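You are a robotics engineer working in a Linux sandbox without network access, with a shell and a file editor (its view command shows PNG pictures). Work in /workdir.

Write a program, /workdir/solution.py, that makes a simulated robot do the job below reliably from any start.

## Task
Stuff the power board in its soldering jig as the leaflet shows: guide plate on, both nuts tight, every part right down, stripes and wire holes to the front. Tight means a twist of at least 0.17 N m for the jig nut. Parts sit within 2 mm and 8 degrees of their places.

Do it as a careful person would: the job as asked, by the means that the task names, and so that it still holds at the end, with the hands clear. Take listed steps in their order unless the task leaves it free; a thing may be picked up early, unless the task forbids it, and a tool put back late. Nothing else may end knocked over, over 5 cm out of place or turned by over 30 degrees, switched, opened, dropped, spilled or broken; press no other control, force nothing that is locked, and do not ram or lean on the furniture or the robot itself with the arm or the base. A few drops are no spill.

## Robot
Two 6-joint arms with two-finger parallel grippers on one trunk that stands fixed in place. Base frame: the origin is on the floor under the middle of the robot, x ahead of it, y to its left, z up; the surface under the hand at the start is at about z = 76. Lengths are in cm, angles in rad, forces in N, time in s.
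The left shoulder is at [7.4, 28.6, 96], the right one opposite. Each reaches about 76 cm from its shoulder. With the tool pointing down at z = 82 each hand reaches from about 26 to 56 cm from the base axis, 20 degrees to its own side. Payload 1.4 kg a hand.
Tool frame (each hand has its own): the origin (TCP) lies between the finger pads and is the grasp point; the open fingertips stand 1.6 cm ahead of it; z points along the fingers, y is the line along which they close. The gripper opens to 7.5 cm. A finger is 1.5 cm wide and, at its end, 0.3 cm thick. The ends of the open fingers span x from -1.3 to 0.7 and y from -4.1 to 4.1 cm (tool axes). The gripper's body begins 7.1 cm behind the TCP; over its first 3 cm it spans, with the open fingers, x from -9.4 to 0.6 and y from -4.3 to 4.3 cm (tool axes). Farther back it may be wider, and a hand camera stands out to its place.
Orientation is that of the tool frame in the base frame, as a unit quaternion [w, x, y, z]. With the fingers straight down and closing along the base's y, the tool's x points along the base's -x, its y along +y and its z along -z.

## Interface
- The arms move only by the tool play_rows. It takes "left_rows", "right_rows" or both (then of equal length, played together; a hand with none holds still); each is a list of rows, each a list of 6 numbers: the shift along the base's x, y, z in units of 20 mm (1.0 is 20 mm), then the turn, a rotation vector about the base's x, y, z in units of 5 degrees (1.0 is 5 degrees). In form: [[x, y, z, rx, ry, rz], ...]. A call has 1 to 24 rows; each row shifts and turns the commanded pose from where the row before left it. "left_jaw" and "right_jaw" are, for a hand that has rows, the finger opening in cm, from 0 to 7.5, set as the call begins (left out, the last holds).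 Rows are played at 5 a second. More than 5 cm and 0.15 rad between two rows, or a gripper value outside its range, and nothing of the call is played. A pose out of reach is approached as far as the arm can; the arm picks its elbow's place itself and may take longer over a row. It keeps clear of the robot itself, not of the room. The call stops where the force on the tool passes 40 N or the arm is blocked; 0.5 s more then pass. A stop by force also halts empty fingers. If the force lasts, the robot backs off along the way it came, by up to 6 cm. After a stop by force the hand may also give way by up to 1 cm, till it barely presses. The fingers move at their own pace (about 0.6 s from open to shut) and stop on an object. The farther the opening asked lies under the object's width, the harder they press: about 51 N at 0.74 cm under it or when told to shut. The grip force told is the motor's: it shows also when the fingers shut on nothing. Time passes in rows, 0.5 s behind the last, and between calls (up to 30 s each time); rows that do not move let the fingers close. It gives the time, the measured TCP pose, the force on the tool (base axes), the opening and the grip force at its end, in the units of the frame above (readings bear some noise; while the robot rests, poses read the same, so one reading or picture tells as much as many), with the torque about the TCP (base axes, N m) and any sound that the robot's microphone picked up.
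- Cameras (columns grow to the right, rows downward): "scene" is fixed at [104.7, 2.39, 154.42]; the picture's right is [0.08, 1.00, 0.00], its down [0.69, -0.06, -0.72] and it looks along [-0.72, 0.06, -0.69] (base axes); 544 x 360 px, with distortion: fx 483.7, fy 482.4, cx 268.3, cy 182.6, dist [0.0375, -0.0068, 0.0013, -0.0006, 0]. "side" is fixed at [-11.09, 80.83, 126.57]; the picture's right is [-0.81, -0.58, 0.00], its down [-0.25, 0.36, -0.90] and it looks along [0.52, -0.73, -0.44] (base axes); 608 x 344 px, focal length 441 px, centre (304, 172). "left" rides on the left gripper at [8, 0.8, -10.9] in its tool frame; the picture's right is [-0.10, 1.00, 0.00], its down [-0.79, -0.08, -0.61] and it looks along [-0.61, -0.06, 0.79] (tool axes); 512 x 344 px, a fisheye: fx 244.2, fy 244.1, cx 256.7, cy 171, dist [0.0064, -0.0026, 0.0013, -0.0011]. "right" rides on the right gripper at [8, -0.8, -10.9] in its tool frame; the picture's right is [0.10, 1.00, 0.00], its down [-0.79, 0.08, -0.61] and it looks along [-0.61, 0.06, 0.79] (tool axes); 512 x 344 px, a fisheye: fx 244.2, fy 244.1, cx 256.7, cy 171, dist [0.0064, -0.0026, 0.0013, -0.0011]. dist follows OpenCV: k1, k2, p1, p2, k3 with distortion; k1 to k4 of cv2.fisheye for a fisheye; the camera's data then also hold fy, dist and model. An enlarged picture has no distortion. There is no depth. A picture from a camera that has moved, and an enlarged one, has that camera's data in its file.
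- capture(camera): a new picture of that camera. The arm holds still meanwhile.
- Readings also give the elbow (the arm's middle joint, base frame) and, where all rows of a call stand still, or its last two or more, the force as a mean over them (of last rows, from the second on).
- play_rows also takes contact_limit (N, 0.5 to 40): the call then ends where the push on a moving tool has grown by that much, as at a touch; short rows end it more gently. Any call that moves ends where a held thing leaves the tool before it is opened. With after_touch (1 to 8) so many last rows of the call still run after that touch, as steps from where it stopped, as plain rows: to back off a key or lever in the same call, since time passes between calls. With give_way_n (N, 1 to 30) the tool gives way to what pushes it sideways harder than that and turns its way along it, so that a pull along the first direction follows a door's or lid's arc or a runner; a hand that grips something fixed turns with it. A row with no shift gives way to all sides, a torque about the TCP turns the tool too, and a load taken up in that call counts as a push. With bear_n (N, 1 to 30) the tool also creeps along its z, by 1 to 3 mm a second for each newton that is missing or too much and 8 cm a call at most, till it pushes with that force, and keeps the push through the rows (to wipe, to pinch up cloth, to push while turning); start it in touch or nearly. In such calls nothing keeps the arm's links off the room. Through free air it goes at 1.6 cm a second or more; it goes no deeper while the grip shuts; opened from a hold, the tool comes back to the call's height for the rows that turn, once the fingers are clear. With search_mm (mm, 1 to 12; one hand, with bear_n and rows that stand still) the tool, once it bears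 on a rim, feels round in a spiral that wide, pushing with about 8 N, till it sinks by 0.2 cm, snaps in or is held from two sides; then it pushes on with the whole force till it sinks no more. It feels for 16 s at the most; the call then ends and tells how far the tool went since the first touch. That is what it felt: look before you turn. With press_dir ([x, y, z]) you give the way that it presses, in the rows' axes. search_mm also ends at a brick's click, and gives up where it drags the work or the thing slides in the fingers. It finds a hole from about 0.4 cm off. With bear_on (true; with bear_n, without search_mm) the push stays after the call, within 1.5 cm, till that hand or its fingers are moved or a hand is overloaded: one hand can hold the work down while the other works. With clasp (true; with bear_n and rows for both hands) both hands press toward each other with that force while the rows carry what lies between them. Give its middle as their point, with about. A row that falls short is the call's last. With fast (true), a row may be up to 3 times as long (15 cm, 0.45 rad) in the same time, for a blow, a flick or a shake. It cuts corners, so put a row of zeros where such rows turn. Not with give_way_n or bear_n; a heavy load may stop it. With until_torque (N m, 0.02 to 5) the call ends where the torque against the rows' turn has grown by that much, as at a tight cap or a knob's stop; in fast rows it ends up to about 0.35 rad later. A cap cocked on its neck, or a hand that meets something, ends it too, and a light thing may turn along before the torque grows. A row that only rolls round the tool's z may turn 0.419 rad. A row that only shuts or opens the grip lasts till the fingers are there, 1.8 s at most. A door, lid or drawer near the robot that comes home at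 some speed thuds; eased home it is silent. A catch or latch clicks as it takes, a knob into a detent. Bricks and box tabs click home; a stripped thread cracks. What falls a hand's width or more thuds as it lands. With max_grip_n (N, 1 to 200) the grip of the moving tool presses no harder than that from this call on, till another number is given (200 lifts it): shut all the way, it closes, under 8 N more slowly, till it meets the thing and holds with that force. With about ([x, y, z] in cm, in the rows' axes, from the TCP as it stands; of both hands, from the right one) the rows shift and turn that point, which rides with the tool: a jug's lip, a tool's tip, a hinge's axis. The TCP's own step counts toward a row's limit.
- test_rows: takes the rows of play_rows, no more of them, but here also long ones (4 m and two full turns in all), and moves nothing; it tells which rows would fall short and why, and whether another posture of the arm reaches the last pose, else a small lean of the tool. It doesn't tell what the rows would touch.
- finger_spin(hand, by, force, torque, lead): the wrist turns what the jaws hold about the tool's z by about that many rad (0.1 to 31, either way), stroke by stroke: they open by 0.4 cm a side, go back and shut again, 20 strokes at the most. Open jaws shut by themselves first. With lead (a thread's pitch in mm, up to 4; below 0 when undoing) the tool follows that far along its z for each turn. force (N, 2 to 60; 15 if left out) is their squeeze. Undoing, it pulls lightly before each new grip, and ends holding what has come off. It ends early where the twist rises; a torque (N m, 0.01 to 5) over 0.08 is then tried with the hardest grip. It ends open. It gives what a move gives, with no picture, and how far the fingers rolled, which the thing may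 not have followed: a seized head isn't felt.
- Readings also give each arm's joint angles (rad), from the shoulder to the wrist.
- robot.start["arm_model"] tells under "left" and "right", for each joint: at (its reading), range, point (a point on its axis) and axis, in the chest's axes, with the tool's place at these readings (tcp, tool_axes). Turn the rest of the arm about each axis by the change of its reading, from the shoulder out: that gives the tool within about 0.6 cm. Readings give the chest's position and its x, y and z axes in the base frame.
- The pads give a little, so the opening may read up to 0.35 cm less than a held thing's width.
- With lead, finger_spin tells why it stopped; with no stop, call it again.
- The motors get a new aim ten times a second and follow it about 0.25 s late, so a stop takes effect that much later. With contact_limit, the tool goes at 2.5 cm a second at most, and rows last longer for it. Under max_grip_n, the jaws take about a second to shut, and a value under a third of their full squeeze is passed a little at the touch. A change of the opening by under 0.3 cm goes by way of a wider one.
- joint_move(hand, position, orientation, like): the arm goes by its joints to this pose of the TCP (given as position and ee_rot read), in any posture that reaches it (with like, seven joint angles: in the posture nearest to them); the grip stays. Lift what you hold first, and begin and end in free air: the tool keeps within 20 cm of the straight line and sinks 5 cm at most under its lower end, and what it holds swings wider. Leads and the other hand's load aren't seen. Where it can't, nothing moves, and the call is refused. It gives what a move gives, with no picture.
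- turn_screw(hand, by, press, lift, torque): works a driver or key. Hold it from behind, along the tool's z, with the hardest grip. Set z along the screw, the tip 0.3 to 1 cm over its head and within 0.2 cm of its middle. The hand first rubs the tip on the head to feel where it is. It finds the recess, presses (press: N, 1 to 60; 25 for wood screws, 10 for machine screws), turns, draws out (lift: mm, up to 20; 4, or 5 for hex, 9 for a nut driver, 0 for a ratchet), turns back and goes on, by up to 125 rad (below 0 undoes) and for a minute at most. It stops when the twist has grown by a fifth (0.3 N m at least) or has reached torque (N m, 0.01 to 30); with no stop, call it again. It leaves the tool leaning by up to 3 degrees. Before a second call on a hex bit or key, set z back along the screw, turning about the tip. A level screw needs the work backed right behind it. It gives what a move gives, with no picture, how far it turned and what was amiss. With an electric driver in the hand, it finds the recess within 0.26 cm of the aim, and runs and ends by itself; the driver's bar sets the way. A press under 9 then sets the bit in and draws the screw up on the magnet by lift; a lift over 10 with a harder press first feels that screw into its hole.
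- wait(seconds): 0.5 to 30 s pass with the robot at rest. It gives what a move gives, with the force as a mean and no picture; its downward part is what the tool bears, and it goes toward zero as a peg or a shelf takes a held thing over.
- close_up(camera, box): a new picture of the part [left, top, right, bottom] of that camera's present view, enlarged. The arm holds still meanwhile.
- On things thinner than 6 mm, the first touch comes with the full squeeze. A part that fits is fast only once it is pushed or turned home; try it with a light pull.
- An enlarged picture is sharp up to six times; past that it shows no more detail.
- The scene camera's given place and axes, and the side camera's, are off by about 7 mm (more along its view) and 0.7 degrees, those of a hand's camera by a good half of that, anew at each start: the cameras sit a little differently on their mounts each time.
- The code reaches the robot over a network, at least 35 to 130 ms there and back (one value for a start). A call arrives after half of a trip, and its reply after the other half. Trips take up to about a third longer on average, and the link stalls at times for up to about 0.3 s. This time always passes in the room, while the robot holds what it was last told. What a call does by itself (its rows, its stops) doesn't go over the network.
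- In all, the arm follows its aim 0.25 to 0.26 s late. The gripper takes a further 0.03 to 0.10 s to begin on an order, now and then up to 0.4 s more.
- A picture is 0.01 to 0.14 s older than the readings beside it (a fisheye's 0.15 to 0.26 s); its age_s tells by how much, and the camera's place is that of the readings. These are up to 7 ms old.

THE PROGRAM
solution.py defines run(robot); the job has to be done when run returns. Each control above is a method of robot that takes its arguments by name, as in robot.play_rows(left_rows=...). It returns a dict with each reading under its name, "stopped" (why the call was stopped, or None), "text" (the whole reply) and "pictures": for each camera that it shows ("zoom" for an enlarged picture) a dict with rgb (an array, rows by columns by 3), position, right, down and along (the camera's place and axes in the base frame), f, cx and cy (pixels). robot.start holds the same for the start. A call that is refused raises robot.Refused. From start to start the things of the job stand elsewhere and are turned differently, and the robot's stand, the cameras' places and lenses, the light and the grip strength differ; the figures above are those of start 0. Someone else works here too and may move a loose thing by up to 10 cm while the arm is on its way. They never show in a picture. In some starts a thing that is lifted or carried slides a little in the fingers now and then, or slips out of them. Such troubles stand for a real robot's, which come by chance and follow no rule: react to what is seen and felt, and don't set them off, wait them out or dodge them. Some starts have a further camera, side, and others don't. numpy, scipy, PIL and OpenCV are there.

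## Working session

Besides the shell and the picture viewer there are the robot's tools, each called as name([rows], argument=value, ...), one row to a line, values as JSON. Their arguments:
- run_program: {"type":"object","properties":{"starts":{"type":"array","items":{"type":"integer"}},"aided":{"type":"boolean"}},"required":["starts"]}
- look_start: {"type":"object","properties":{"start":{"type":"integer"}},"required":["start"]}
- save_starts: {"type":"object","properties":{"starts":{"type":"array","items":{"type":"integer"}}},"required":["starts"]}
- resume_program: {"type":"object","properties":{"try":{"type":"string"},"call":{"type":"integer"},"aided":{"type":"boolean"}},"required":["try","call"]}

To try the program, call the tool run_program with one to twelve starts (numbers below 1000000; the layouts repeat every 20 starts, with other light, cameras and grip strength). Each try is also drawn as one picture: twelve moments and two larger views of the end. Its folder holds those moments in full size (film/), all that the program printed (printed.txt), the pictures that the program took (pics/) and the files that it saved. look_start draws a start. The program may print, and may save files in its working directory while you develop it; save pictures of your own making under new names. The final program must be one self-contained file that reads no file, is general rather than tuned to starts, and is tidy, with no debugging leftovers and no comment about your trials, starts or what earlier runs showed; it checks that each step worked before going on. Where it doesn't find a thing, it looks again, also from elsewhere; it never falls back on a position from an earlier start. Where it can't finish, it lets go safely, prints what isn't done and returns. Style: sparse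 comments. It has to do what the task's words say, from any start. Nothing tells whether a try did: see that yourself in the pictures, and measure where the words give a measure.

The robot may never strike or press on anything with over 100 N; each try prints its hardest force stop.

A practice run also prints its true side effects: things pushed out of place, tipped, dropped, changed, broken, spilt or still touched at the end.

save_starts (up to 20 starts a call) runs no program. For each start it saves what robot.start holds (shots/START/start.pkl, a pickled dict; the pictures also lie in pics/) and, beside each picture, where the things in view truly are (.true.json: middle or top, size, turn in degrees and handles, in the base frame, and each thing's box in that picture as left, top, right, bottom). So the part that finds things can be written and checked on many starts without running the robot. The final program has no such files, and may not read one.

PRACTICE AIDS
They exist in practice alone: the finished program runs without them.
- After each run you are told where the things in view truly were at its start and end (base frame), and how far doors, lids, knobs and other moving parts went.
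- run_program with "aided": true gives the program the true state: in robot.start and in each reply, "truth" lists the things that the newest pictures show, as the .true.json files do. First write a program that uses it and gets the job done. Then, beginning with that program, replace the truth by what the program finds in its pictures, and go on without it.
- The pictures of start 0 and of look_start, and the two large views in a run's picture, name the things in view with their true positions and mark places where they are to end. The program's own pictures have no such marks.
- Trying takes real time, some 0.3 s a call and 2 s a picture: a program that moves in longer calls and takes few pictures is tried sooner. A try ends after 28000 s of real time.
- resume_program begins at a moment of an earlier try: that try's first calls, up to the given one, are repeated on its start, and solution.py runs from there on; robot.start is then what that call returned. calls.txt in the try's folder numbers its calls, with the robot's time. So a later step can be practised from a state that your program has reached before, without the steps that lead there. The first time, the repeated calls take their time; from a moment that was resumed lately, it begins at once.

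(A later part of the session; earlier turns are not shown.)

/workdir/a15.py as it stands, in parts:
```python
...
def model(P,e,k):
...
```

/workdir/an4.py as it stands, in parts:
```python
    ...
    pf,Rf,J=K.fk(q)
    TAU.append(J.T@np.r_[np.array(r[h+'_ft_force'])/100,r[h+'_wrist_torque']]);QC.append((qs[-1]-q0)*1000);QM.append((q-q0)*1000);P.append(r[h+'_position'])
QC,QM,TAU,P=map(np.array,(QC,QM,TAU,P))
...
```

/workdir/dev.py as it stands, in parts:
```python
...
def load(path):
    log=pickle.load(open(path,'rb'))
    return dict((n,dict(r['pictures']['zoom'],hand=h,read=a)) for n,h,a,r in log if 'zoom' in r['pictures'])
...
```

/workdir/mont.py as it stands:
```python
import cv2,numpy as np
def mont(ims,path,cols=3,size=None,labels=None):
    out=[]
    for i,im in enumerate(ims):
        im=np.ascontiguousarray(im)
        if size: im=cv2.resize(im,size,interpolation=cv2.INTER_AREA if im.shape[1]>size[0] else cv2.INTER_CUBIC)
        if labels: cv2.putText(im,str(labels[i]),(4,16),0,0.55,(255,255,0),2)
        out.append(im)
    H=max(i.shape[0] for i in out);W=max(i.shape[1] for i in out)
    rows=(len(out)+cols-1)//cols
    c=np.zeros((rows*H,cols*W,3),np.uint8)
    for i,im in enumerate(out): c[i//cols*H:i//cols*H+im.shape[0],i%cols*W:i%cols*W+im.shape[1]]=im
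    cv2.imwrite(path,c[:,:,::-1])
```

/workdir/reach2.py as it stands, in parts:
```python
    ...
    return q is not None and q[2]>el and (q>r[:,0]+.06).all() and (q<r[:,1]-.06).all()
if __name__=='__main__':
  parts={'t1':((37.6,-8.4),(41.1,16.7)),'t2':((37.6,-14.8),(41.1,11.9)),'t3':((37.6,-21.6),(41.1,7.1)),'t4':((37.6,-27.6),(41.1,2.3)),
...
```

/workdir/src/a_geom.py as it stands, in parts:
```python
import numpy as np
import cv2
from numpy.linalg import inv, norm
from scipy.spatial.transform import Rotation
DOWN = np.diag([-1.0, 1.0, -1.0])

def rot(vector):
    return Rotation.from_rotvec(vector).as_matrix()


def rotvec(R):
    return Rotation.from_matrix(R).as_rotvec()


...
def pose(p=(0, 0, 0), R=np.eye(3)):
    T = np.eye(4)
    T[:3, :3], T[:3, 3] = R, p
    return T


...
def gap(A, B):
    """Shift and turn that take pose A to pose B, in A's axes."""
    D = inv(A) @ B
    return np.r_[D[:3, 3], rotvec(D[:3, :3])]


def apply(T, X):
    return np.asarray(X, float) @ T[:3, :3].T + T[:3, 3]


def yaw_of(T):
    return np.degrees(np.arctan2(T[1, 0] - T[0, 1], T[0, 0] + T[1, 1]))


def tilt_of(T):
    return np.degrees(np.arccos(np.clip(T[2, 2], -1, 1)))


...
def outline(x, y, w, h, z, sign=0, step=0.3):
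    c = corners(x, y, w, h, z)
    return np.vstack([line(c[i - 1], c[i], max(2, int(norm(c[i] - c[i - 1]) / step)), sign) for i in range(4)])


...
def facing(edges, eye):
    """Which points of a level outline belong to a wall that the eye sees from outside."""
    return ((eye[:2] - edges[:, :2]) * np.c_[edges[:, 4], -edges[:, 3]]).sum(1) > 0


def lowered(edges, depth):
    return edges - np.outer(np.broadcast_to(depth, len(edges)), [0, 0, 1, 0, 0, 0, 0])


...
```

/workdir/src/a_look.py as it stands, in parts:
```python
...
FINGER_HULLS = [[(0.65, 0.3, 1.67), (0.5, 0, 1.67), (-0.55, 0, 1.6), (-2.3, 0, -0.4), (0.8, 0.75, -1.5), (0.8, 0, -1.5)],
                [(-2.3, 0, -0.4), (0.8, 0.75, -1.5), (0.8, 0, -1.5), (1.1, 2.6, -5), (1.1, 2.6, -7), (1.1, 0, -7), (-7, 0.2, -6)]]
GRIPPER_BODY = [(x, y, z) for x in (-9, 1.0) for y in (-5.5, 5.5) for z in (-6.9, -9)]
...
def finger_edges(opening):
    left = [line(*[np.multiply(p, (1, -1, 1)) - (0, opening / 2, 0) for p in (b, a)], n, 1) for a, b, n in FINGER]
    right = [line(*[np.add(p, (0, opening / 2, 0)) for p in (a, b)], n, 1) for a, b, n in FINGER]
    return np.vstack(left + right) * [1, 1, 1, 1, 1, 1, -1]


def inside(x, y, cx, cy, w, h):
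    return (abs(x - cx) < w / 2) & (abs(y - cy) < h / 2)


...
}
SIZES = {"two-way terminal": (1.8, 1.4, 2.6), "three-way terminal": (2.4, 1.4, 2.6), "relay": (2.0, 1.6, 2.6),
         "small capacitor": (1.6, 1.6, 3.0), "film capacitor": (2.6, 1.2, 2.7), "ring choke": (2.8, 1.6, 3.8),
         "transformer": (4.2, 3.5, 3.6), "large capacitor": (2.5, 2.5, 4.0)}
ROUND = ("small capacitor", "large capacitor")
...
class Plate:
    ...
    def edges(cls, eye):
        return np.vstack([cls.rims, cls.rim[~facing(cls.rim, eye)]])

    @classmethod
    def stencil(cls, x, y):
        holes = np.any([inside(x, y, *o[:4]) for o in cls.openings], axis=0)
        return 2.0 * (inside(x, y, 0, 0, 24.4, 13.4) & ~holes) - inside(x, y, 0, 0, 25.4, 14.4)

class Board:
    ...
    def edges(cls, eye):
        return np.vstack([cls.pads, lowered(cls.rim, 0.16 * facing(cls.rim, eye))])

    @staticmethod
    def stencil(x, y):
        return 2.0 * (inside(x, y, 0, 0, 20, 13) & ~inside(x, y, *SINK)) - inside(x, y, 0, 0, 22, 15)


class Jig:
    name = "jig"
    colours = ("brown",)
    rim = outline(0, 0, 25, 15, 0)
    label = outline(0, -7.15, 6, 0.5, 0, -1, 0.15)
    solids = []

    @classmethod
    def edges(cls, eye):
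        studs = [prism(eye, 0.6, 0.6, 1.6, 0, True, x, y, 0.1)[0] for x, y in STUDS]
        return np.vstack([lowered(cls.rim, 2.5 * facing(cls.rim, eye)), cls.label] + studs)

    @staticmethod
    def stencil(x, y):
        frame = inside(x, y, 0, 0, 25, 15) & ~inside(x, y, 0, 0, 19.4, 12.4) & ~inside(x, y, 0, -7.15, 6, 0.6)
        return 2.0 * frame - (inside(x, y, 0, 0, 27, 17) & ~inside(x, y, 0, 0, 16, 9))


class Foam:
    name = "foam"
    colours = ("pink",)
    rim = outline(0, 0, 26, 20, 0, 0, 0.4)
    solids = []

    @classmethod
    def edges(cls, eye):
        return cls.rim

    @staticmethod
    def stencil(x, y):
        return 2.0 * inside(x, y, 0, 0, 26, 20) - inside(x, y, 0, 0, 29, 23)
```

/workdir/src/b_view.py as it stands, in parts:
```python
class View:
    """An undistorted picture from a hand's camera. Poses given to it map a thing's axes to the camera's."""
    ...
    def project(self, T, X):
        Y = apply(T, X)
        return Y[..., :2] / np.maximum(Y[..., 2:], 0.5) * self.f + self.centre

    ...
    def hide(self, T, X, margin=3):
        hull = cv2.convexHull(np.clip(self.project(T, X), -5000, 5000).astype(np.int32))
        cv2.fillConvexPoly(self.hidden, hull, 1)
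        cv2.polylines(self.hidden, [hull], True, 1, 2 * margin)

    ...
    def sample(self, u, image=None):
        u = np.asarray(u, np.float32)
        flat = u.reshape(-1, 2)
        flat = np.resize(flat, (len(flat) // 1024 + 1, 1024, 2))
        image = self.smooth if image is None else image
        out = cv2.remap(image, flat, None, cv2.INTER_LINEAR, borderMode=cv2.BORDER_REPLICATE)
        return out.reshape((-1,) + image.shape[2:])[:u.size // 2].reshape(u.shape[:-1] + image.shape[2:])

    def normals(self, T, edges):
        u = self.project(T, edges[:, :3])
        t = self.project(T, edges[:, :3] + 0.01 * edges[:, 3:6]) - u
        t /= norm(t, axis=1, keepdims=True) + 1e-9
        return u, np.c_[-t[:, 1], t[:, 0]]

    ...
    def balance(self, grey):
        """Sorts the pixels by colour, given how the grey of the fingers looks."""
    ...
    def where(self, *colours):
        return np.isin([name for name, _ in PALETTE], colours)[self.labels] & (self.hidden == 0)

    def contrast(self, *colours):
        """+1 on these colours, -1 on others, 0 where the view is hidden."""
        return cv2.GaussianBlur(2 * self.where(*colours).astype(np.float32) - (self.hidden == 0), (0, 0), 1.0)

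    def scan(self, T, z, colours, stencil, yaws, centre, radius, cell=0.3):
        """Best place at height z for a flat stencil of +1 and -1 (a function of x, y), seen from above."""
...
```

View /workdir/v/a.png

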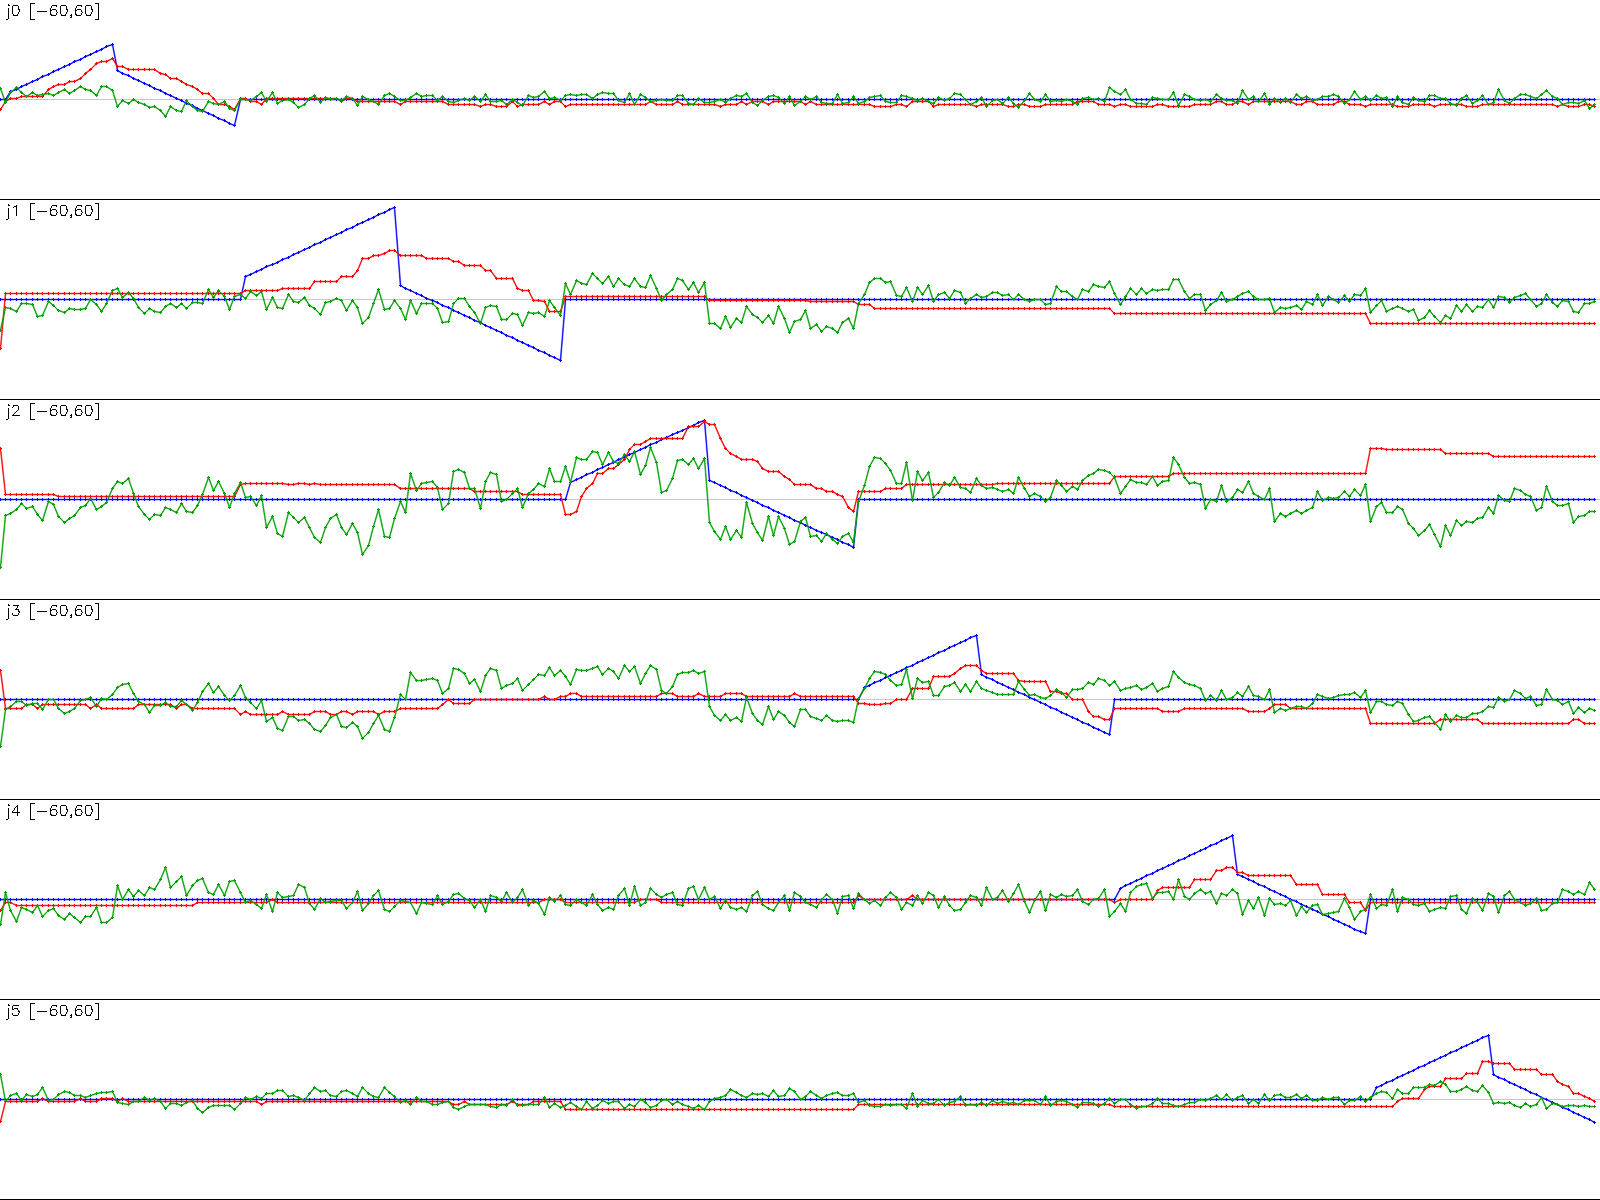

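```bash
cd /workdir; python - <<'E'
s=open('src/a_geom.py').read()
s=s.replace('''def rot(vector):
    return Rotation.from_rotvec(vector).as_matrix()
''','''def rot(vector):
    return cv2.Rodrigues(np.array(vector, float))[0]
''').replace("import numpy as np\nimport cv2\n","import itertools\n\nimport cv2\nimport numpy as np\n")
open('src/a_geom.py','w').write(s)
s=open('src/a_look.py').read()
i=s.index('class Jig:');j=s.index('class Foam:')
s=s[:i]+'''class Jig:
    name = "jig"
    colours = ("brown",)
    rim = outline(0, 0, 24.96, 14.96, 0)
    label = outline(0, -7.15, 6, 0.5, 0, -1, 0.15)
    solids = []

    @classmethod
    def edges(cls, eye):
        near = cls.rim[facing(cls.rim, eye)]
        return np.vstack([cls.rim, lowered(near, 1.7), cls.label])

    @classmethod
    def border(cls, eye):
        return lowered(cls.rim, 1.7 * facing(cls.rim, eye)) - [0, 0, 0, 0, 0, 0, 1]

    @staticmethod
    def stencil(x, y):
        frame = inside(x, y, 0, 0, 25, 15) & ~inside(x, y, 0, 0, 19.4, 12.4) & ~inside(x, y, 0, -7.15, 6, 0.6)
        return 2.0 * frame - (inside(x, y, 0, 0, 27, 17) & ~inside(x, y, 0, 0, 16, 9))


class Foam:
    name = "foam"
    colours = ("pink",)
    rim = outline(0, 0, 25.6, 21.45, 0, 0, 0.4)
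    solids = []

    @classmethod
    def edges(cls, eye):
        return cls.rim

    @classmethod
    def border(cls, eye):
        return cls.rim - [0, 0, 0, 0, 0, 0, 1]

    @staticmethod
    def stencil(x, y):
        return 2.0 * inside(x, y, 0, 0, 25.6, 21.45) - inside(x, y, 0, 0, 28.6, 24.4)
'''
s=s.replace('''        return np.vstack([cls.rims, cls.rim[~facing(cls.rim, eye)]])
''','''        return np.vstack([cls.rims, cls.rim[~facing(cls.rim, eye)]])

    @classmethod
    def border(cls, eye):
        return np.vstack([cls.rims[::2] * [1, 1, 1, 1, 1, 1, 1], cls.rim, cls.rim])
''').replace(" * [1, 1, 1, 1, 1, 1, 1], cls.rim",", cls.rim")
s=s.replace('''        return np.vstack([cls.pads, lowered(cls.rim, 0.16 * facing(cls.rim, eye))])
''','''        return np.vstack([cls.pads, lowered(cls.rim, 0.16 * facing(cls.rim, eye))])

    @classmethod
    def border(cls, eye):
        return cls.rim - [0, 0, 0, 0, 0, 0, 1]
''')
s=s.replace('''SIZES = {"two-way terminal": (1.8, 1.4, 2.6), "three-way terminal": (2.4, 1.4, 2.6), "relay": (2.0, 1.6, 2.6),
         "small capacitor": (1.6, 1.6, 3.0), "film capacitor": (2.6, 1.2, 2.7), "ring choke": (2.8, 1.6, 3.8),
         "transformer": (4.2, 3.5, 3.6), "large capacitor": (2.5, 2.5, 4.0)}''','''SIZES = {"two-way terminal": (1.8, 1.4, 2.1), "three-way terminal": (2.4, 1.4, 2.1), "relay": (2.0, 1.6, 2.1),
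         "small capacitor": (1.6, 1.6, 2.5), "film capacitor": (2.6, 1.2, 2.2), "ring choke": (2.8, 1.6, 3.3),
         "transformer": (4.2, 3.5, 3.1), "large capacitor": (2.5, 2.5, 3.5)}''')
open('src/a_look.py','w').write(s)
E
cat > src/c_arm.py <<'E'


class Trouble(Exception):
    pass


class Chain:
    """An arm's kinematics."""
    JOINTS = [0, 1, 3, 4, 5, 6]

    def __init__(self, model, chest):
        self.at = np.array(model["at"])[self.JOINTS]
        self.limits = np.array(model["range"])[self.JOINTS]
        self.points = apply(chest, np.array(model["point"])[self.JOINTS])
        self.axes = np.array(model["axis"])[self.JOINTS] @ chest[:3, :3].T
        self.axes /= norm(self.axes, axis=1, keepdims=True)
        self.tool = chest @ pose(model["tcp"], rot(rotvec(np.array(model["tool_axes"]).T)))

    def forward(self, q):
        T, axes, points = np.eye(4), [], []
        for axis, point, angle in zip(self.axes, self.points, q - self.at):
            axes.append(T[:3, :3] @ axis)
            points.append(apply(T, point))
            R = rot(axis * angle)
            T = T @ pose(point - R @ point, R)
        T = T @ self.tool
        return T, np.c_[np.cross(axes, T[:3, 3] - np.array(points)), axes].T

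    def solve(self, goal, q):
        """Joint angles for a pose, or None where it is out of comfortable reach."""
        for _ in range(25):
            T, J = self.forward(q)
            miss = np.r_[goal[:3, 3] - T[:3, 3], rotvec(goal[:3, :3] @ T[:3, :3].T)]
            if norm(miss) < 1e-4:
                return q
            step = np.linalg.lstsq(J, miss, rcond=None)[0]
            q = q + step * min(1, 0.4 / np.abs(step).max())
        return None

    def easy(self, q, margin=0.0):
        if q is None:
            return False
        T, _ = self.forward(np.r_[q[:3], self.at[3:]])
        wrist = apply(T @ inv(self.tool), self.points[3])
        shoulder = apply(self.forward(np.r_[q[0], self.at[1:]])[0] @ inv(self.tool), self.points[1])
        span = norm(self.points[2] - self.points[1]) + norm(self.points[3] - self.points[2])
        within = (q > self.limits[:, 0] + 0.05 + margin) & (q < self.limits[:, 1] - 0.05 - margin)
        return within.all() and norm(wrist - shoulder) < span * (0.985 - 0.1 * margin)


class Arm:
    """Moves one arm against its joints' friction and keeps track of where its tool truly is."""
    BAND = np.array([9, 26, 19, 12, 13, 13]) * 1e-3
    SCATTER = np.array([1.0, 2.5, 2.5, 1.8, 1.8, 1.8]) * 1e-3
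    WIDE, MIDDLE, NEAR = [96, 0, 416, 290], [116, 0, 396, 250], [156, 30, 356, 230]

    def __init__(self, robot, side):
        self.robot, self.side = robot, side
        start = robot.start
        chest = pose(start["chest position"], rot(rotvec(np.array(start["chest axes"]).T)))
        self.chain = Chain(start["arm_model"][side], chest)
        self.take(start)
        self.command = self.q.copy()
        self.band = self.BAND.copy()
        self.heading = np.zeros(6)
        camera = start["pictures"][side]
        axes = rot(rotvec(np.c_[camera["right"], camera["down"], camera["along"]]))
        self.eye = inv(pose(camera["position"], axes)) @ self.read
        self.grey = None
        self.twist, self.shift = np.zeros(3), np.zeros(3)
        self.fixes = []

    def take(self, reply):
        self.reply = reply
        w, x, y, z = reply[self.side + "_ee_rot"]
        self.read = pose(reply[self.side + "_position"], Rotation.from_quat([x, y, z, w]).as_matrix())
        q = np.array(reply[self.side + "_joint angles"])[Chain.JOINTS]
        exact = self.chain.solve(self.read, q)
        self.q = q if exact is None or np.abs(exact - q).max() > 0.05 else exact
        self.opening = reply[self.side + "_grip_width"]
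        self.squeeze = reply[self.side + "_finger_force"]

    # The read pose is corrected by a shift, and by a twist about the TCP that swings with the shoulder.

    def swing(self, p):
        d = p - self.chain.points[0]
        return rot([0, 0, np.arctan2(d[1], d[0])])

    @property
    def tool(self):
        p = self.read[:3, 3]
        return pose(p + self.shift, rot(self.swing(p) @ self.twist) @ self.read[:3, :3])

    def as_read(self, T):
        p = T[:3, 3] - self.shift
        return pose(p, rot(-self.swing(p) @ self.twist) @ T[:3, :3])

    def is_at(self, T):
        p = self.read[:3, 3]
        self.shift = T[:3, 3] - p
        self.twist = self.swing(p).T @ rotvec(T[:3, :3] @ self.read[:3, :3].T)
        self.fixes = [f for f in self.fixes if norm(f[0] - p) > 4] + [(p, self.twist, self.shift)]

    def reaches(self, T, margin=0.05):
        return self.chain.easy(self.chain.solve(self.as_read(T), self.chain.at), margin)

    # Motion

    def play(self, commands, jaw=None, free=True, **options):
        rows, T = [], self.chain.forward(self.command)[0]
        for command in commands:
            N = self.chain.forward(command)[0]
            shift, turn = N[:3, 3] - T[:3, 3], rotvec(N[:3, :3] @ T[:3, :3].T)
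            parts = int(max(norm(shift) / 4.8, norm(turn) / 0.145)) + 1
            rows += [list(np.r_[shift / 2, np.degrees(turn) / 5] / parts)] * parts
            T = N
        if jaw is not None:
            options[self.side + "_jaw"] = float(np.clip(jaw, 0, 7.5))
        before = self.q
        for chunk in np.array_split(rows, (len(rows) - 1) // 24 + 1):
            self.take(self.robot.play_rows(**{self.side + "_rows": chunk.tolist()}, **options))
            if self.reply["stopped"]:
                self.command, self.heading = self.q.copy(), np.zeros(6)
                return False
        self.command = np.array(commands[-1])
        slack = self.command - self.q
        if free:
            way = np.sign(slack)
            ran = (self.q - before) * way > 0.003
            turned = ran & (self.heading == -way)
            self.band = np.clip(self.band + 0.1 * turned * (np.abs(slack) - self.band), 0.6 * self.BAND, 1.5 * self.BAND)
            self.heading = np.where(ran, way, self.heading)
            self.command = self.q + np.where(ran, way * self.band, np.clip(slack, -1.8 * self.band, 1.8 * self.band))
        return True

    def route(self, goals, step):
        """Joint angles along straight lines through the goals."""
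        path, T = [self.q], self.read
        for goal in goals:
            goal = self.as_read(goal)
            turn = rotvec(goal[:3, :3] @ T[:3, :3].T)
            n = int(max(norm(goal[:3, 3] - T[:3, 3]) / step, norm(turn) / min(0.13, 0.1 * step))) + 1
            for t in np.arange(1, n + 1) / n:
                q = self.chain.solve(pose(T[:3, 3] + t * (goal[:3, 3] - T[:3, 3]), rot(turn * t) @ T[:3, :3]), path[-1])
                if not self.chain.easy(q, -0.04):
                    raise Trouble("a pose is out of the %s arm's reach" % self.side)
                path.append(q)
            T = goal
        return np.array(path)

    def follow(self, path, rest=1, **options):
        """Leads each joint by its dead band, on the side to which it is going."""
        slack, commands = self.command - self.q, []
        anchor = path[0].copy()
        for q in path[1:]:
            going = np.abs(q - anchor) > 0.002
            slack = np.where(going, np.sign(q - anchor) * self.band, np.clip(slack, -self.band, self.band))
            anchor = np.where(going, q, anchor)
            commands.append(q + slack)
        return self.play(commands + commands[-1:] * rest, **options)

    def go(self, *goals, step=2.5, **options):
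        far = norm(goals[-1][:3, 3] - self.tool[:3, 3]) > 7
        if far and self.fixes:
            _, self.twist, self.shift = min(self.fixes, key=lambda f: norm(f[0] - goals[-1][:3, 3]))
        return self.follow(self.route(goals, step), **options)

    def miss(self, goal, point):
        T = self.tool
        return np.r_[apply(goal, point) - apply(T, point), np.degrees(rotvec(goal[:3, :3] @ T[:3, :3].T))]

    def settle(self, goal, within, point=(0, 0, 0), tries=8):
        """Nudges as few joints as will do, till a point of the tool is within these cm and degrees of the goal."""
        within = np.array(within, float)
        for _ in range(tries):
            miss = self.miss(goal, point)
            if (np.abs(miss) < within).all():
                return True
            J = self.chain.forward(self.q)[1]
            J[:3] += np.cross(J[3:].T, self.tool[:3, :3] @ point).T
            J = np.r_[J[:3], np.degrees(J[3:])] / within[:, None]
            best, change = np.inf, None
            for used in itertools.product((False, True), repeat=6):
                A = J * used
                d = np.linalg.solve(A.T @ A + np.eye(6) * 400, A.T @ (miss / within))
                cost = norm(A @ d - miss / within) ** 2 + norm(A * self.SCATTER) ** 2 + 400 * norm(d) ** 2
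                if any(used) and cost < best:
                    best, change = cost, d
            way, slack = np.sign(change), self.command - self.q
            lead = np.where(way != 0, way * np.maximum(self.band, way * slack), 0.5 * slack)
            self.play([self.q + change + lead] * 2)
        return (np.abs(self.miss(goal, point)) < within).all()

    def relax(self):
        return self.q + 0.3 * (self.command - self.q)

    def grip(self, opening, rows=3, **options):
        self.play([self.command] * rows, jaw=opening, free=False, **options)

    # Sight

    def look(self, box=WIDE):
        view = View(self.robot.close_up(camera=self.side, box=list(box))["pictures"]["zoom"])
        view.world = self.eye @ inv(self.tool)
        if self.grey is not None:
            for way, hull in itertools.product((-1, 1), FINGER_HULLS):
                view.hide(self.eye, (np.array(hull) + (0, self.opening / 2, 0)) * (1, way, 1))
            view.hide(self.eye, GRIPPER_BODY)
            view.balance(self.grey)
        return view

    def learn_camera(self):
        """Finds the camera's true place on the hand, and its colour cast, from the look of the fingers."""
        self.grey = None
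        view = self.look([166, 90, 346, 270])
        edges = finger_edges(self.opening)
        brightness = np.log(view.smooth.max(2) + 10)
        best = (-np.inf, None)
        for depth in np.arange(-1.6, 1.7, 0.4):
            T = pose((0, 0, depth)) @ self.eye
            u, n = view.normals(T, edges)
            span = np.arange(-50, 51, 2)
            shifts = np.stack(np.meshgrid(span, span), -1).reshape(-1, 1, 2)
            steps = view.sample(shifts + u + 3 * n, brightness) - view.sample(shifts + u - 3 * n, brightness)
            score = np.clip(steps, -0.3, 0.3).mean(1)
            if score.max() > best[0]:
                best = (score.max(), pose(np.r_[shifts[score.argmax(), 0] * 14.5 / view.f, 0]) @ T)
        eye, share = view.fit(best[1], edges, (0.5, 0.5, 0.5, 0.001, 0.001, 0.003), (5, 3, 2, 1.5), least=4)
        if share < 0.8:
            return False
        spots = [(0.8, way * (self.opening / 2 + y), z) for way in (-1, 1) for y in (0.8, 1.0, 1.2) for z in (-3.2, -3.6, -4)]
        self.eye, self.grey = eye, np.median(view.sample(view.project(eye, spots)), axis=0)
        return True
E
cat > a17.py <<'E'
exec(open('dev.py').read())
L={s:load(f'runs/009_start{s}/log.pkl') for s in range(1,9)}
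P,TE,E=pickle.load(open('fing.pkl','rb'))
for k in TE: TE[k]=TE[k]@pose((0.1,0,-0.07))
class Rb: pass
for s in L:
  for h in ('left','right'):
    r=Rb(); r.start=pickle.load(open(f'shots/{s}/start.pkl','rb')); a=Arm(r,h); e0=a.eye.copy()
    for w in (5,2.5):
        a.eye=e0; a.opening=w; r.close_up=lambda camera,box:{'pictures':{'zoom':L[s]['f%s%g_0'%(h[0].upper(),w)]}}
        t=time.time();ok=a.learn_camera(); print(s,h,w,ok,gap(TE[s,h],a.eye),a.grey,round(time.time()-t,2))
print(a.chain.limits,a.chain.at)
t=time.time()
for x in range(44,54): print(x,[a.reaches(pose((x,-10,z),DOWN)) for z in (80,82,85,88)],a.chain.solve(pose((x,-10,82),DOWN),a.chain.at))
print(time.time()-t)
E
python a17.py
```

```text
1 left 5 False [-0.127  0.351 -0.114 -0.001  0.001 -0.002] None 0.25
1 left 2.5 False [-0.127  0.351 -0.114 -0.001  0.001 -0.002] None 0.2
1 right 5 False [-0.12  -0.26   0.217 -0.002  0.     0.005] None 0.2
1 right 2.5 False [-0.12  -0.26   0.217 -0.002  0.     0.005] None 0.21
2 left 5 False [-0.077 -0.104  0.119  0.002  0.    -0.005] None 0.21
2 left 2.5 False [-0.077 -0.104  0.119  0.002  0.    -0.005] None 0.21
2 right 5 False [ 0.208  0.019 -0.099 -0.001 -0.001  0.003] None 0.2
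2 right 2.5 False [ 0.208  0.019 -0.099 -0.001 -0.001  0.003] None 0.2
3 left 5 False [ 0.014 -0.386 -0.038 -0.004  0.002  0.002] None 0.21
3 left 2.5 False [ 0.014 -0.386 -0.038 -0.004  0.002  0.002] None 0.2
3 right 5 False [ 0.617  0.08  -0.786 -0.003  0.001  0.005] None 0.19
3 right 2.5 False [ 0.617  0.08  -0.786 -0.003  0.001  0.005] None 0.21
4 left 5 False [ 0.415  0.223  0.102 -0.002 -0.     0.003] None 0.21
4 left 2.5 False [ 0.415  0.223  0.102 -0.002 -0.     0.003] None 0.21
4 right 5 False [ 0.387 -0.225 -0.94   0.003  0.001 -0.004] None 0.2
4 right 2.5 False [ 0.387 -0.225 -0.94   0.003  0.001 -0.004] None 0.2
5 left 5 False [ 0.473  0.332 -0.024 -0.003 -0.     0.004] None 0.21
5 left 2.5 False [ 0.473  0.332 -0.024 -0.003 -0.     0.004] None 0.2
5 right 5 False [ 0.047  0.006  0.07  -0.001  0.001  0.003] None 0.2
5 right 2.5 False [ 0.047  0.006  0.07  -0.001  0.001  0.003] None 0.2
6 left 5 False [-0.528  0.055  0.538  0.    -0.001  0.002] None 0.21
6 left 2.5 False [-0.528  0.055  0.538  0.    -0.001  0.002] None 0.21
6 right 5 False [-0.075  0.003 -0.136 -0.001  0.001  0.002] None 0.2
6 right 2.5 False [-0.075  0.003 -0.136 -0.001  0.001  0.002] None 0.21
7 left 5 False [-0.038 -0.301 -0.153  0.004 -0.001 -0.004] None 0.21
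7 left 2.5 False [-0.038 -0.301 -0.153  0.004 -0.001 -0.004] None 0.2
7 right 5 False [ 0.346  0.09  -0.201  0.004  0.001 -0.003] None 0.21
7 right 2.5 False [ 0.346  0.09  -0.201  0.004  0.001 -0.003] None 0.21
8 left 5 False [ 0.172 -0.371  0.472 -0.001 -0.     0.   ] None 0.21
8 left 2.5 False [ 0.172 -0.371  0.472 -0.001 -0.     0.   ] None 0.21
8 right 5 False [-0.054  0.005  0.109  0.001  0.001  0.001] None 0.21
8 right 2.5 False [-0.054  0.005  0.109  0.001  0.001  0.001] None 0.2
[[-2.583  3.019]
 [-1.536  2.059]
 [ 0.035  3.054]
 [-1.536  1.536]
 [ 0.035  3.107]
 [-2.059  2.059]] [-0.702  0.079  1.728  1.333  1.58  -0.688]
44 [np.True_, np.True_, np.True_, np.True_] [0.441 0.891 1.184 1.067 1.571 0.441]
45 [np.True_, np.True_, np.True_, np.True_] [0.432 0.933 1.105 1.103 1.571 0.432]
46 [np.True_, np.True_, np.True_, np.True_] [0.423 0.979 1.019 1.143 1.571 0.423]
47 [np.True_, np.True_, np.True_, np.True_] [0.415 1.03  0.922 1.189 1.571 0.415]
48 [np.True_, np.True_, np.True_, np.False_] [0.407 1.089 0.809 1.243 1.571 0.407]
49 [np.True_, np.True_, np.False_, False] [0.399 1.162 0.667 1.312 1.571 0.399]
50 [np.False_, np.False_, False, False] [0.392 1.275 0.444 1.423 1.571 0.392]
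51 [False, False, False, False] None
52 [False, False, False, False] None
53 [False, False, False, False] None
0.8010246753692627
```

```bash
cd /workdir; sed -i 's/steps = view.sample(shifts + u + 3 \* n, brightness) - view.sample(shifts + u - 3 \* n, brightness)/steps = view.sample(shifts + u - 3 * n, brightness) - view.sample(shifts + u + 3 * n, brightness)/' src/c_arm.py; python a17.py | head -32 | awk 'NR%3==1'
```

```text
1 left 5 True [ 0.001 -0.002 -0.006 -0.001  0.    -0.001] [64.986 60.283 50.809] 0.21
1 right 2.5 True [-0.008 -0.     0.019 -0.002  0.     0.003] [65.768 59.552 50.441] 0.14
2 right 5 True [ 0.002 -0.002 -0.006 -0.001 -0.001  0.   ] [59.046 58.463 57.022] 0.14
3 left 2.5 True [ 0.008 -0.004 -0.017 -0.004  0.002 -0.001] [68.247 65.503 57.823] 0.14
4 left 5 True [ 0.002 -0.    -0.01  -0.001 -0.     0.   ] [57.463 54.577 47.396] 0.14
4 right 2.5 True [-0.005 -0.001 -0.005  0.003  0.001 -0.002] [59.139 55.858 48.282] 0.14
5 right 5 True [ 0.002 -0.    -0.007 -0.     0.001  0.001] [59.776 59.332 56.212] 0.12
6 left 2.5 True [ 0.008 -0.002 -0.01  -0.    -0.001  0.   ] [52.713 46.018 38.222] 0.14
7 left 5 True [ 0.     0.003  0.002  0.003 -0.002  0.   ] [44.078 41.996 37.862] 0.14
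7 right 2.5 True [-0.006  0.003  0.002  0.004  0.001 -0.   ] [57.248 55.207 49.268] 0.16
8 right 5 True [ 0.     0.001 -0.004  0.     0.001  0.   ] [64.659 65.826 61.16 ] 0.15
```

```bash
cd /workdir; python - <<'E'
s=open('src/c_arm.py').read()
s=s.replace('''            view.hide(self.eye, GRIPPER_BODY)
            view.balance(self.grey)
''','''            view.hide(self.eye, GRIPPER_BODY)
            view.balance(self.grey * self.finger_colour(view).mean() / self.grey.mean())
''')
s=s.replace('''        spots = [(0.8, way * (self.opening / 2 + y), z) for way in (-1, 1) for y in (0.8, 1.0, 1.2) for z in (-3.2, -3.6, -4)]
        self.eye, self.grey = eye, np.median(view.sample(view.project(eye, spots)), axis=0)
        return True
''','''        self.eye = eye
        self.grey = self.finger_colour(view)
        return True

    def finger_colour(self, view):
        spots = [(0.8, way * (self.opening / 2 + y), z) for way in (-1, 1) for y in (0.6, 0.8, 1.0) for z in (-2.8, -3.2, -3.6)]
        return np.median(view.sample(view.project(self.eye, spots)), axis=0)
''')
open('src/c_arm.py','w').write(s)
E
cat > src/d_job.py <<'E'


BENCH = 78.0
FINE = (0.05, 0.05, 0.25, 1.0, 1.0, 1.0)
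FAIR = (0.12, 0.12, 0.2, 1.0, 1.0, 1.0)


def raised(T, height):
    return pose((0, 0, height)) @ T


def levelled(T):
    return pose(T[:3, 3], rz(yaw_of(T)))


def hold(point, yaw, lean):
    """A grasp in a thing's axes. At yaw 0 the fingers close along its length and the camera is at its front."""
    return pose(point, rz(90 + yaw) @ ry(-lean) @ DOWN)


def match(view, thing, T, slack=1.0):
    """Refines the pose of a large thing that is within about slack cm of T. Gives None if it isn't there."""
    spread = np.r_[[slack] * 3, [0.03 * slack + 0.005] * 3]
    reach = min(20.0, slack * view.f / T[2, 3])
    if reach > 5:
        T, _ = view.fit(T, thing.border, spread, np.geomspace(reach, 4, 4), view.contrast(*thing.colours) * 30)
    hidden = view.hidden.copy()
    for solid in thing.solids:
        view.hide(T, solid)
    T, share = view.fit(T, thing.edges, spread, (4, 2.5, 1.5, 1.5))
    view.hidden = hidden
    return T if share > 0.6 and view.points > 40 else None


class Job:
    def __init__(self, robot):
        self.robot = robot
        self.left, self.right = Arm(robot, "left"), Arm(robot, "right")
        self.where = {}

    def lookout(self, arm, x, y, z, yaw=0.0):
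        """Brings the hand over a place, leaning out as far as its reach needs."""
        for lean in range(0, 46, 3):
            T = pose((x, y, z), rz(yaw) @ ry(-lean) @ DOWN)
            if arm.reaches(T):
                return arm.go(T, step=3.5)
        raise Trouble("can't look at (%.0f, %.0f)" % (x, y))

    def learn(self, arm):
        side = 1 if arm is self.left else -1
        for x, y, jaw in ((38, 18, 4.5), (40, 10, 3.0), (36, 26, 5.0), (42, 18, 3.5)):
            arm.go(pose((x, side * y, 94), DOWN), step=3.5, jaw=jaw)
            if arm.learn_camera():
                return arm.grip(7.5)
        raise Trouble("can't make out the %s hand's fingers" % arm.side)

    def spot(self, arm, view, thing, centre, radius, yaws):
        """Scans a view for a large thing that lies level, and corrects the arm's tilt by it."""
        score, T = view.scan(view.world, centre[2], thing.colours, thing.stencil, yaws, centre, radius)
        if score < 0.2:
            return None
        fits = []
        for turn in (0, 180)[:1 + (np.ptp(yaws) > 180)]:
            fit = match(view, thing, view.world @ T @ pose(R=rz(turn)), 2.0)
            if fit is not None:
                fits.append((view.points, fit))
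        return self.level_by(arm, max(fits, key=lambda f: f[0])[1]) if fits else None

    def level_by(self, arm, seen):
        local = inv(arm.eye) @ seen
        T = arm.tool @ local
        if tilt_of(T) > 10:
            return None
        arm.is_at(pose(arm.tool[:3, 3], levelled(T)[:3, :3] @ local[:3, :3].T))
        return arm.tool @ local

    def search(self, arm, thing, yaws):
        side = 1 if arm is self.left else -1
        stations = [(38, 18), (38, 36), (38, 2), (30, 26), (30, 8), (42, 48), (44, 26)]
        stations.sort(key=lambda s: norm(arm.tool[:2, 3] - (s[0], side * s[1])))
        for x, y in stations:
            self.lookout(arm, x, side * y, 94)
            view = arm.look()
            T = self.spot(arm, view, thing, np.array([x + 5, side * y, BENCH]), 24, yaws)
            if T is not None:
                return T
        raise Trouble("can't find the " + thing.name)

    def square_up(self, arm, thing):
        """Learns the camera's twist about the vertical by seeing one fixed thing from two places."""
        seen = []
        for across in (5, -5):
            x, y, z = self.where[thing][:3, 3]
            self.lookout(arm, x - 7, y + across, z + 11)
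            T = self.spot(arm, arm.look(), thing, self.where[thing][:3, 3], 5, yaw_of(self.where[thing]) + np.arange(-9, 10, 3))
            if T is None:
                raise Trouble("lost sight of the " + thing.name)
            seen.append((arm.read[:3, 3], T @ inv(inv(arm.tool) @ T), inv(T) @ arm.tool))
        (a, _, a_local), (b, _, b_local) = seen
        read, local = b - a, b_local[:3, 3] - a_local[:3, 3]
        R = rz(np.degrees(np.arctan2(read[1], read[0]) - np.arctan2(local[1], local[0])))
        self.where[thing] = pose((a + b) / 2 - R @ (a_local[:3, 3] + b_local[:3, 3]) / 2, R)
        arm.fixes = []
        arm.is_at(self.where[thing] @ b_local)

    def anchor(self, arm, view, thing, slack=0.8):
        """Takes the arm's true pose from a thing whose place is known."""
        T = match(view, thing, view.world @ self.where[thing], slack)
        if T is None:
            return False
        arm.is_at(self.where[thing] @ inv(T) @ arm.eye)
        view.world = arm.eye @ inv(arm.tool)
        return True

    def survey(self):
        for arm, thing in ((self.left, Jig), (self.right, Foam)):
            self.learn(arm)
            self.where[thing] = self.search(arm, thing, np.arange(-150, -29, 4))
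            self.square_up(arm, thing)
        for thing in (Board, Plate):
            self.where[thing] = self.search(self.left, thing, np.arange(0, 360, 4))

    def sight(self, arm, thing, box=Arm.MIDDLE):
        """Looks again at a large loose thing, and says whether it is still near its place."""
        view, T = arm.look(box), self.where[thing]
        seen = match(view, thing, view.world @ T, 0.8)
        T = self.level_by(arm, seen) if seen is not None else self.spot(arm, view, thing, T[:3, 3], 14, np.arange(0, 360, 4))
        if T is None:
            arm.go(raised(arm.tool, max(0, 90 - arm.tool[2, 3])))
            T = self.search(arm, thing, np.arange(0, 360, 4))
        still = norm(gap(self.where[thing], T)[:3]) < 1.5
        self.where[thing] = T
        return still

    def lift_large(self, arm, thing, grasp, width):
        """Picks the board or the plate up by what stands on it, and gives its pose in the tool's axes."""
        for _ in range(4):
            arm.go(raised(arm.tool, max(0, 87 - arm.tool[2, 3])), raised(self.where[thing] @ grasp, 5), jaw=width + 2.4)
            if not self.sight(arm, thing):
                continue
            arm.go(raised(self.where[thing] @ grasp, 2.2), step=1.5)
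            if not self.sight(arm, thing):
                continue
            goal = self.where[thing] @ grasp
            arm.go(goal, step=0.8)
            arm.settle(goal, FAIR, tries=4)
            local = inv(arm.tool) @ self.where[thing]
            arm.grip(0)
            if abs(arm.opening - width) < 0.5:
                arm.go(raised(arm.tool, 7), step=1.2)
                return local
            arm.grip(width + 2.4)
        raise Trouble("can't pick up the " + thing.name)

    def in_hand(self, arm, view, thing, local):
        T = match(view, thing, arm.eye @ local, 0.5)
        if T is None:
            raise Trouble("the %s isn't in the hand" % thing.name)
        view.hide(T, thing.rim[:, :3], 4)
        for solid in thing.solids:
            view.hide(T, solid)
        return inv(arm.eye) @ T

    def lay_in_jig(self, arm, thing, local, home, clear):
        """Carries the board or the plate over the jig and lines it up just above where it will first touch."""
        for height in (clear + 4.5, clear + 1.5, clear + 0.3, clear + 0.3):
            goal = raised(home, height) @ inv(local)
            if height > clear + 1:
                arm.go(goal, step=2.0 if height > clear + 2 else 1.0)
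            else:
                arm.go(goal, step=0.5)
                arm.settle(goal, (0.05, 0.05, 0.15, 0.3, 0.7, 0.25), local[:3, 3])
            view = arm.look(Arm.WIDE)
            local = self.in_hand(arm, view, thing, local)
            self.anchor(arm, view, Jig, 0.4)
        return local

    def seat_board(self):
        arm = self.left
        local = self.lift_large(arm, Board, hold((0, 1.2, 2.7), 0, 6), 3.4)
        home = raised(self.where[Jig], -0.3)
        local = self.lay_in_jig(arm, Board, local, home, 0.6)
        arm.go(raised(home, -0.3) @ inv(local), step=0.3, free=False)
        arm.look()
        arm.grip(5.5)
        arm.go(raised(arm.tool, 5), step=1.2)
        arm.look()

    def fit_plate(self):
        arm = self.left
        local = self.lift_large(arm, Plate, hold((0, -2.0, 2.3), 0, 0), 3.0)
        home = raised(self.where[Jig], 0.4)
        local = self.lay_in_jig(arm, Plate, local, home, 1.8)
        arm.go(raised(home, -0.2) @ inv(local), step=0.3, free=False)
        arm.look()
        arm.grip(5.0)
        arm.go(raised(arm.tool, 5), step=1.2)
        arm.look()
E
cat > harness.py <<'E'


import pickle, time, base64, traceback, sys
np.set_printoptions(linewidth=200, suppress=True, precision=2)
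class Dev:
    calls = 0; views = []; moves = []; clock = 0; n = 0; keep = True; t0 = time.time()
def say(*a): print('[%d %.0fs]' % (Dev.calls, Dev.clock), *a)
class Spy:
    def __init__(s, r): s._r = r; s.start = r.start; s.Refused = r.Refused
    def __getattr__(s, k):
        f = getattr(s._r, k)
        def g(**kw):
            r = f(**kw); Dev.calls += 1; Dev.clock = r.get('clock', Dev.clock)
            if 'truth' in r: Dev.truth = r['truth']
            if r.get('stopped') or k not in ('play_rows', 'close_up', 'capture') or 'bear_n' in kw or 'sound' in r['text']:
                say(k, {a: b for a, b in kw.items() if 'rows' not in a}, [l for l in r['text'].split('\n') if not l.startswith(('left_', 'right_', 'chest', 'clock', 'left j', 'right j'))])
            return r
        return g
def flush():
    for v in Dev.views:
        im = v.rgb.copy()
        im[v.hidden > 0] = im[v.hidden > 0] * 0.8
        for T, e, share in v.marks:
            for u in v.project(T, e[:, :3]):
                if np.abs(u).max() < 3000: cv2.circle(im, (int(u[0] * 16), int(u[1] * 16)), 10, (255, 0, 255) if share > 0.6 else (255, 0, 0), -1, cv2.LINE_AA, 4)
        cv2.putText(im, '%d %s' % (v.call, ' '.join('%.2f' % m[2] for m in v.marks)), (4, 14), 0, 0.45, (255, 255, 0), 1)
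        cv2.imwrite('o%04d.jpg' % v.call, im[:, :, ::-1])
        ok, png = cv2.imencode('.png', v.rgb)
        pickle.dump(dict(png=png, f=v.f, c=v.centre, marks=[(m[0], m[2]) for m in v.marks], **v.info), open('d%04d.pkl' % v.call, 'wb'))
    Dev.views = []
_look, _fit, _play = Arm.look, View.fit, Arm.play
def look(s, *a, **k):
    flush()
    v = _look(s, *a, **k); v.call = Dev.calls; v.marks = []
    v.info = dict(side=s.side, eye=s.eye, read=s.read, tool=s.tool, opening=s.opening, grey=s.grey, q=s.q)
    Dev.views.append(v); return v
def fit(s, T, model, spread, reaches=(6, 3, 1.5), *a, **k):
    T, share = _fit(s, T, model, spread, reaches, *a, **k)
    if reaches[-1] < 3 and hasattr(s, 'marks'): s.marks.append((T, model(inv(T)[:3, 3]) if callable(model) else model, share))
    return T, share
def play(s, commands, *a, **k):
    q, c, b = s.q, s.command, s.band
    r = _play(s, commands, *a, **k)
    Dev.moves.append((Dev.calls, s.side, q, c, np.array(commands), s.q, b, k.get('free', True), s.read, s.reply.get(s.side + '_ft_force'), sys._getframe(1).f_code.co_name))
    return r
Arm.look, View.fit, Arm.play = look, fit, play
def show(T): return np.r_[T[:3, 3], np.degrees(rotvec(T[:3, :3]))]
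def trace(cls, name, fmt):
    f = getattr(cls, name)
    def g(s, *a, **k):
        n = Dev.calls; r = f(s, *a, **k); say(name, fmt(s, a, k, r, Dev.calls - n)); return r
    setattr(cls, name, g)
trace(Arm, 'settle', lambda s, a, k, r, n: (bool(r), n, s.miss(a[0], a[2] if len(a) > 2 else k.get('point', (0, 0, 0)))))
trace(Arm, 'go', lambda s, a, k, r, n: (s.side, a[-1][:3, 3], 'miss', s.miss(a[-1], (0, 0, 0))))
trace(Arm, 'grip', lambda s, a, k, r, n: (a, s.opening, s.squeeze))
trace(Arm, 'is_at', lambda s, a, k, r, n: (s.side, s.shift, np.degrees(s.twist)))
def checkpoint(job, name):
    flush()
    keep = job.robot
    job.robot = job.left.robot = job.right.robot = None
    state = dict(vars(job)); state['left'] = dict(vars(job.left), chain=vars(job.left.chain), reply=None); state['right'] = dict(vars(job.right), chain=vars(job.right.chain), reply=None)
    state['where'] = {getattr(k, '__name__', k): v for k, v in job.where.items()}
    pickle.dump((Dev.calls, state), open('cp_%s.pkl' % name, 'wb'))
    job.robot = job.left.robot = job.right.robot = keep
    say('CHECKPOINT', name, 'wall %.0f' % (time.time() - Dev.t0))
def restore(robot, blob):
    Dev.calls, state = pickle.loads(base64.b64decode(blob))
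    job = Job.__new__(Job); vars(job).update(state); job.robot = robot
    job.where = {globals().get(k, k) if isinstance(k, str) else k: v for k, v in state['where'].items()}
    for side in ('left', 'right'):
        a = Arm.__new__(Arm); vars(a).update(state[side]); c = Chain.__new__(Chain); vars(c).update(a.chain); a.chain = c; a.robot = robot; setattr(job, side, a)
        if side + '_position' in robot.start: a.take(robot.start)
    return job
def run(robot):
    robot = Spy(robot)
    job = restore(robot, STATE) if STATE else Job(robot)
    try:
        script(job)
    except Exception:
        traceback.print_exc(file=sys.stdout)
    flush()
    pickle.dump(Dev.moves, open('moves.pkl', 'wb'))
    say('END wall %.0f' % (time.time() - Dev.t0))
E
cat > build.py <<'E'
import sys,glob,base64,pickle
src=''.join(open(f).read() for f in sorted(glob.glob('/workdir/src/*.py')))
if len(sys.argv)>1:
    blob=base64.b64encode(open(sys.argv[2],'rb').read()).decode() if len(sys.argv)>2 else ''
    if blob: print('call',pickle.load(open(sys.argv[2],'rb'))[0])
    src+=open('/workdir/harness.py').read()+'\nSTATE=%r\n'%blob+open(sys.argv[1]).read()
compile(src,'s','exec'); open('/workdir/solution.py','w').write(src)
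E
cat > s1.py <<'E'
def script(job):
    job.survey(); say({k.name:show(T) for k,T in job.where.items()}); checkpoint(job,'survey')
    job.seat_board(); checkpoint(job,'board')
    job.fit_plate(); checkpoint(job,'plate')
E
cat > ov.py <<'E'
import sys,glob,cv2,re
from mont import mont
d=sys.argv[1]; a,b=int(sys.argv[2]),int(sys.argv[3]); cols=int(sys.argv[4]) if len(sys.argv)>4 else 4
fs=[f for f in sorted(glob.glob(f'runs/{d}*/o*.jpg')) if a<=int(f[-8:-4])<=b]
ims=[cv2.imread(f)[:,:,::-1] for f in fs]
if cols>3: ims=[cv2.resize(i,None,fx=1600/cols/512,fy=1600/cols/512,interpolation=cv2.INTER_AREA) for i in ims]
mont(ims,'v/a.png',cols); print(len(fs))
E
python build.py s1.py
```

```text
(no output)
```

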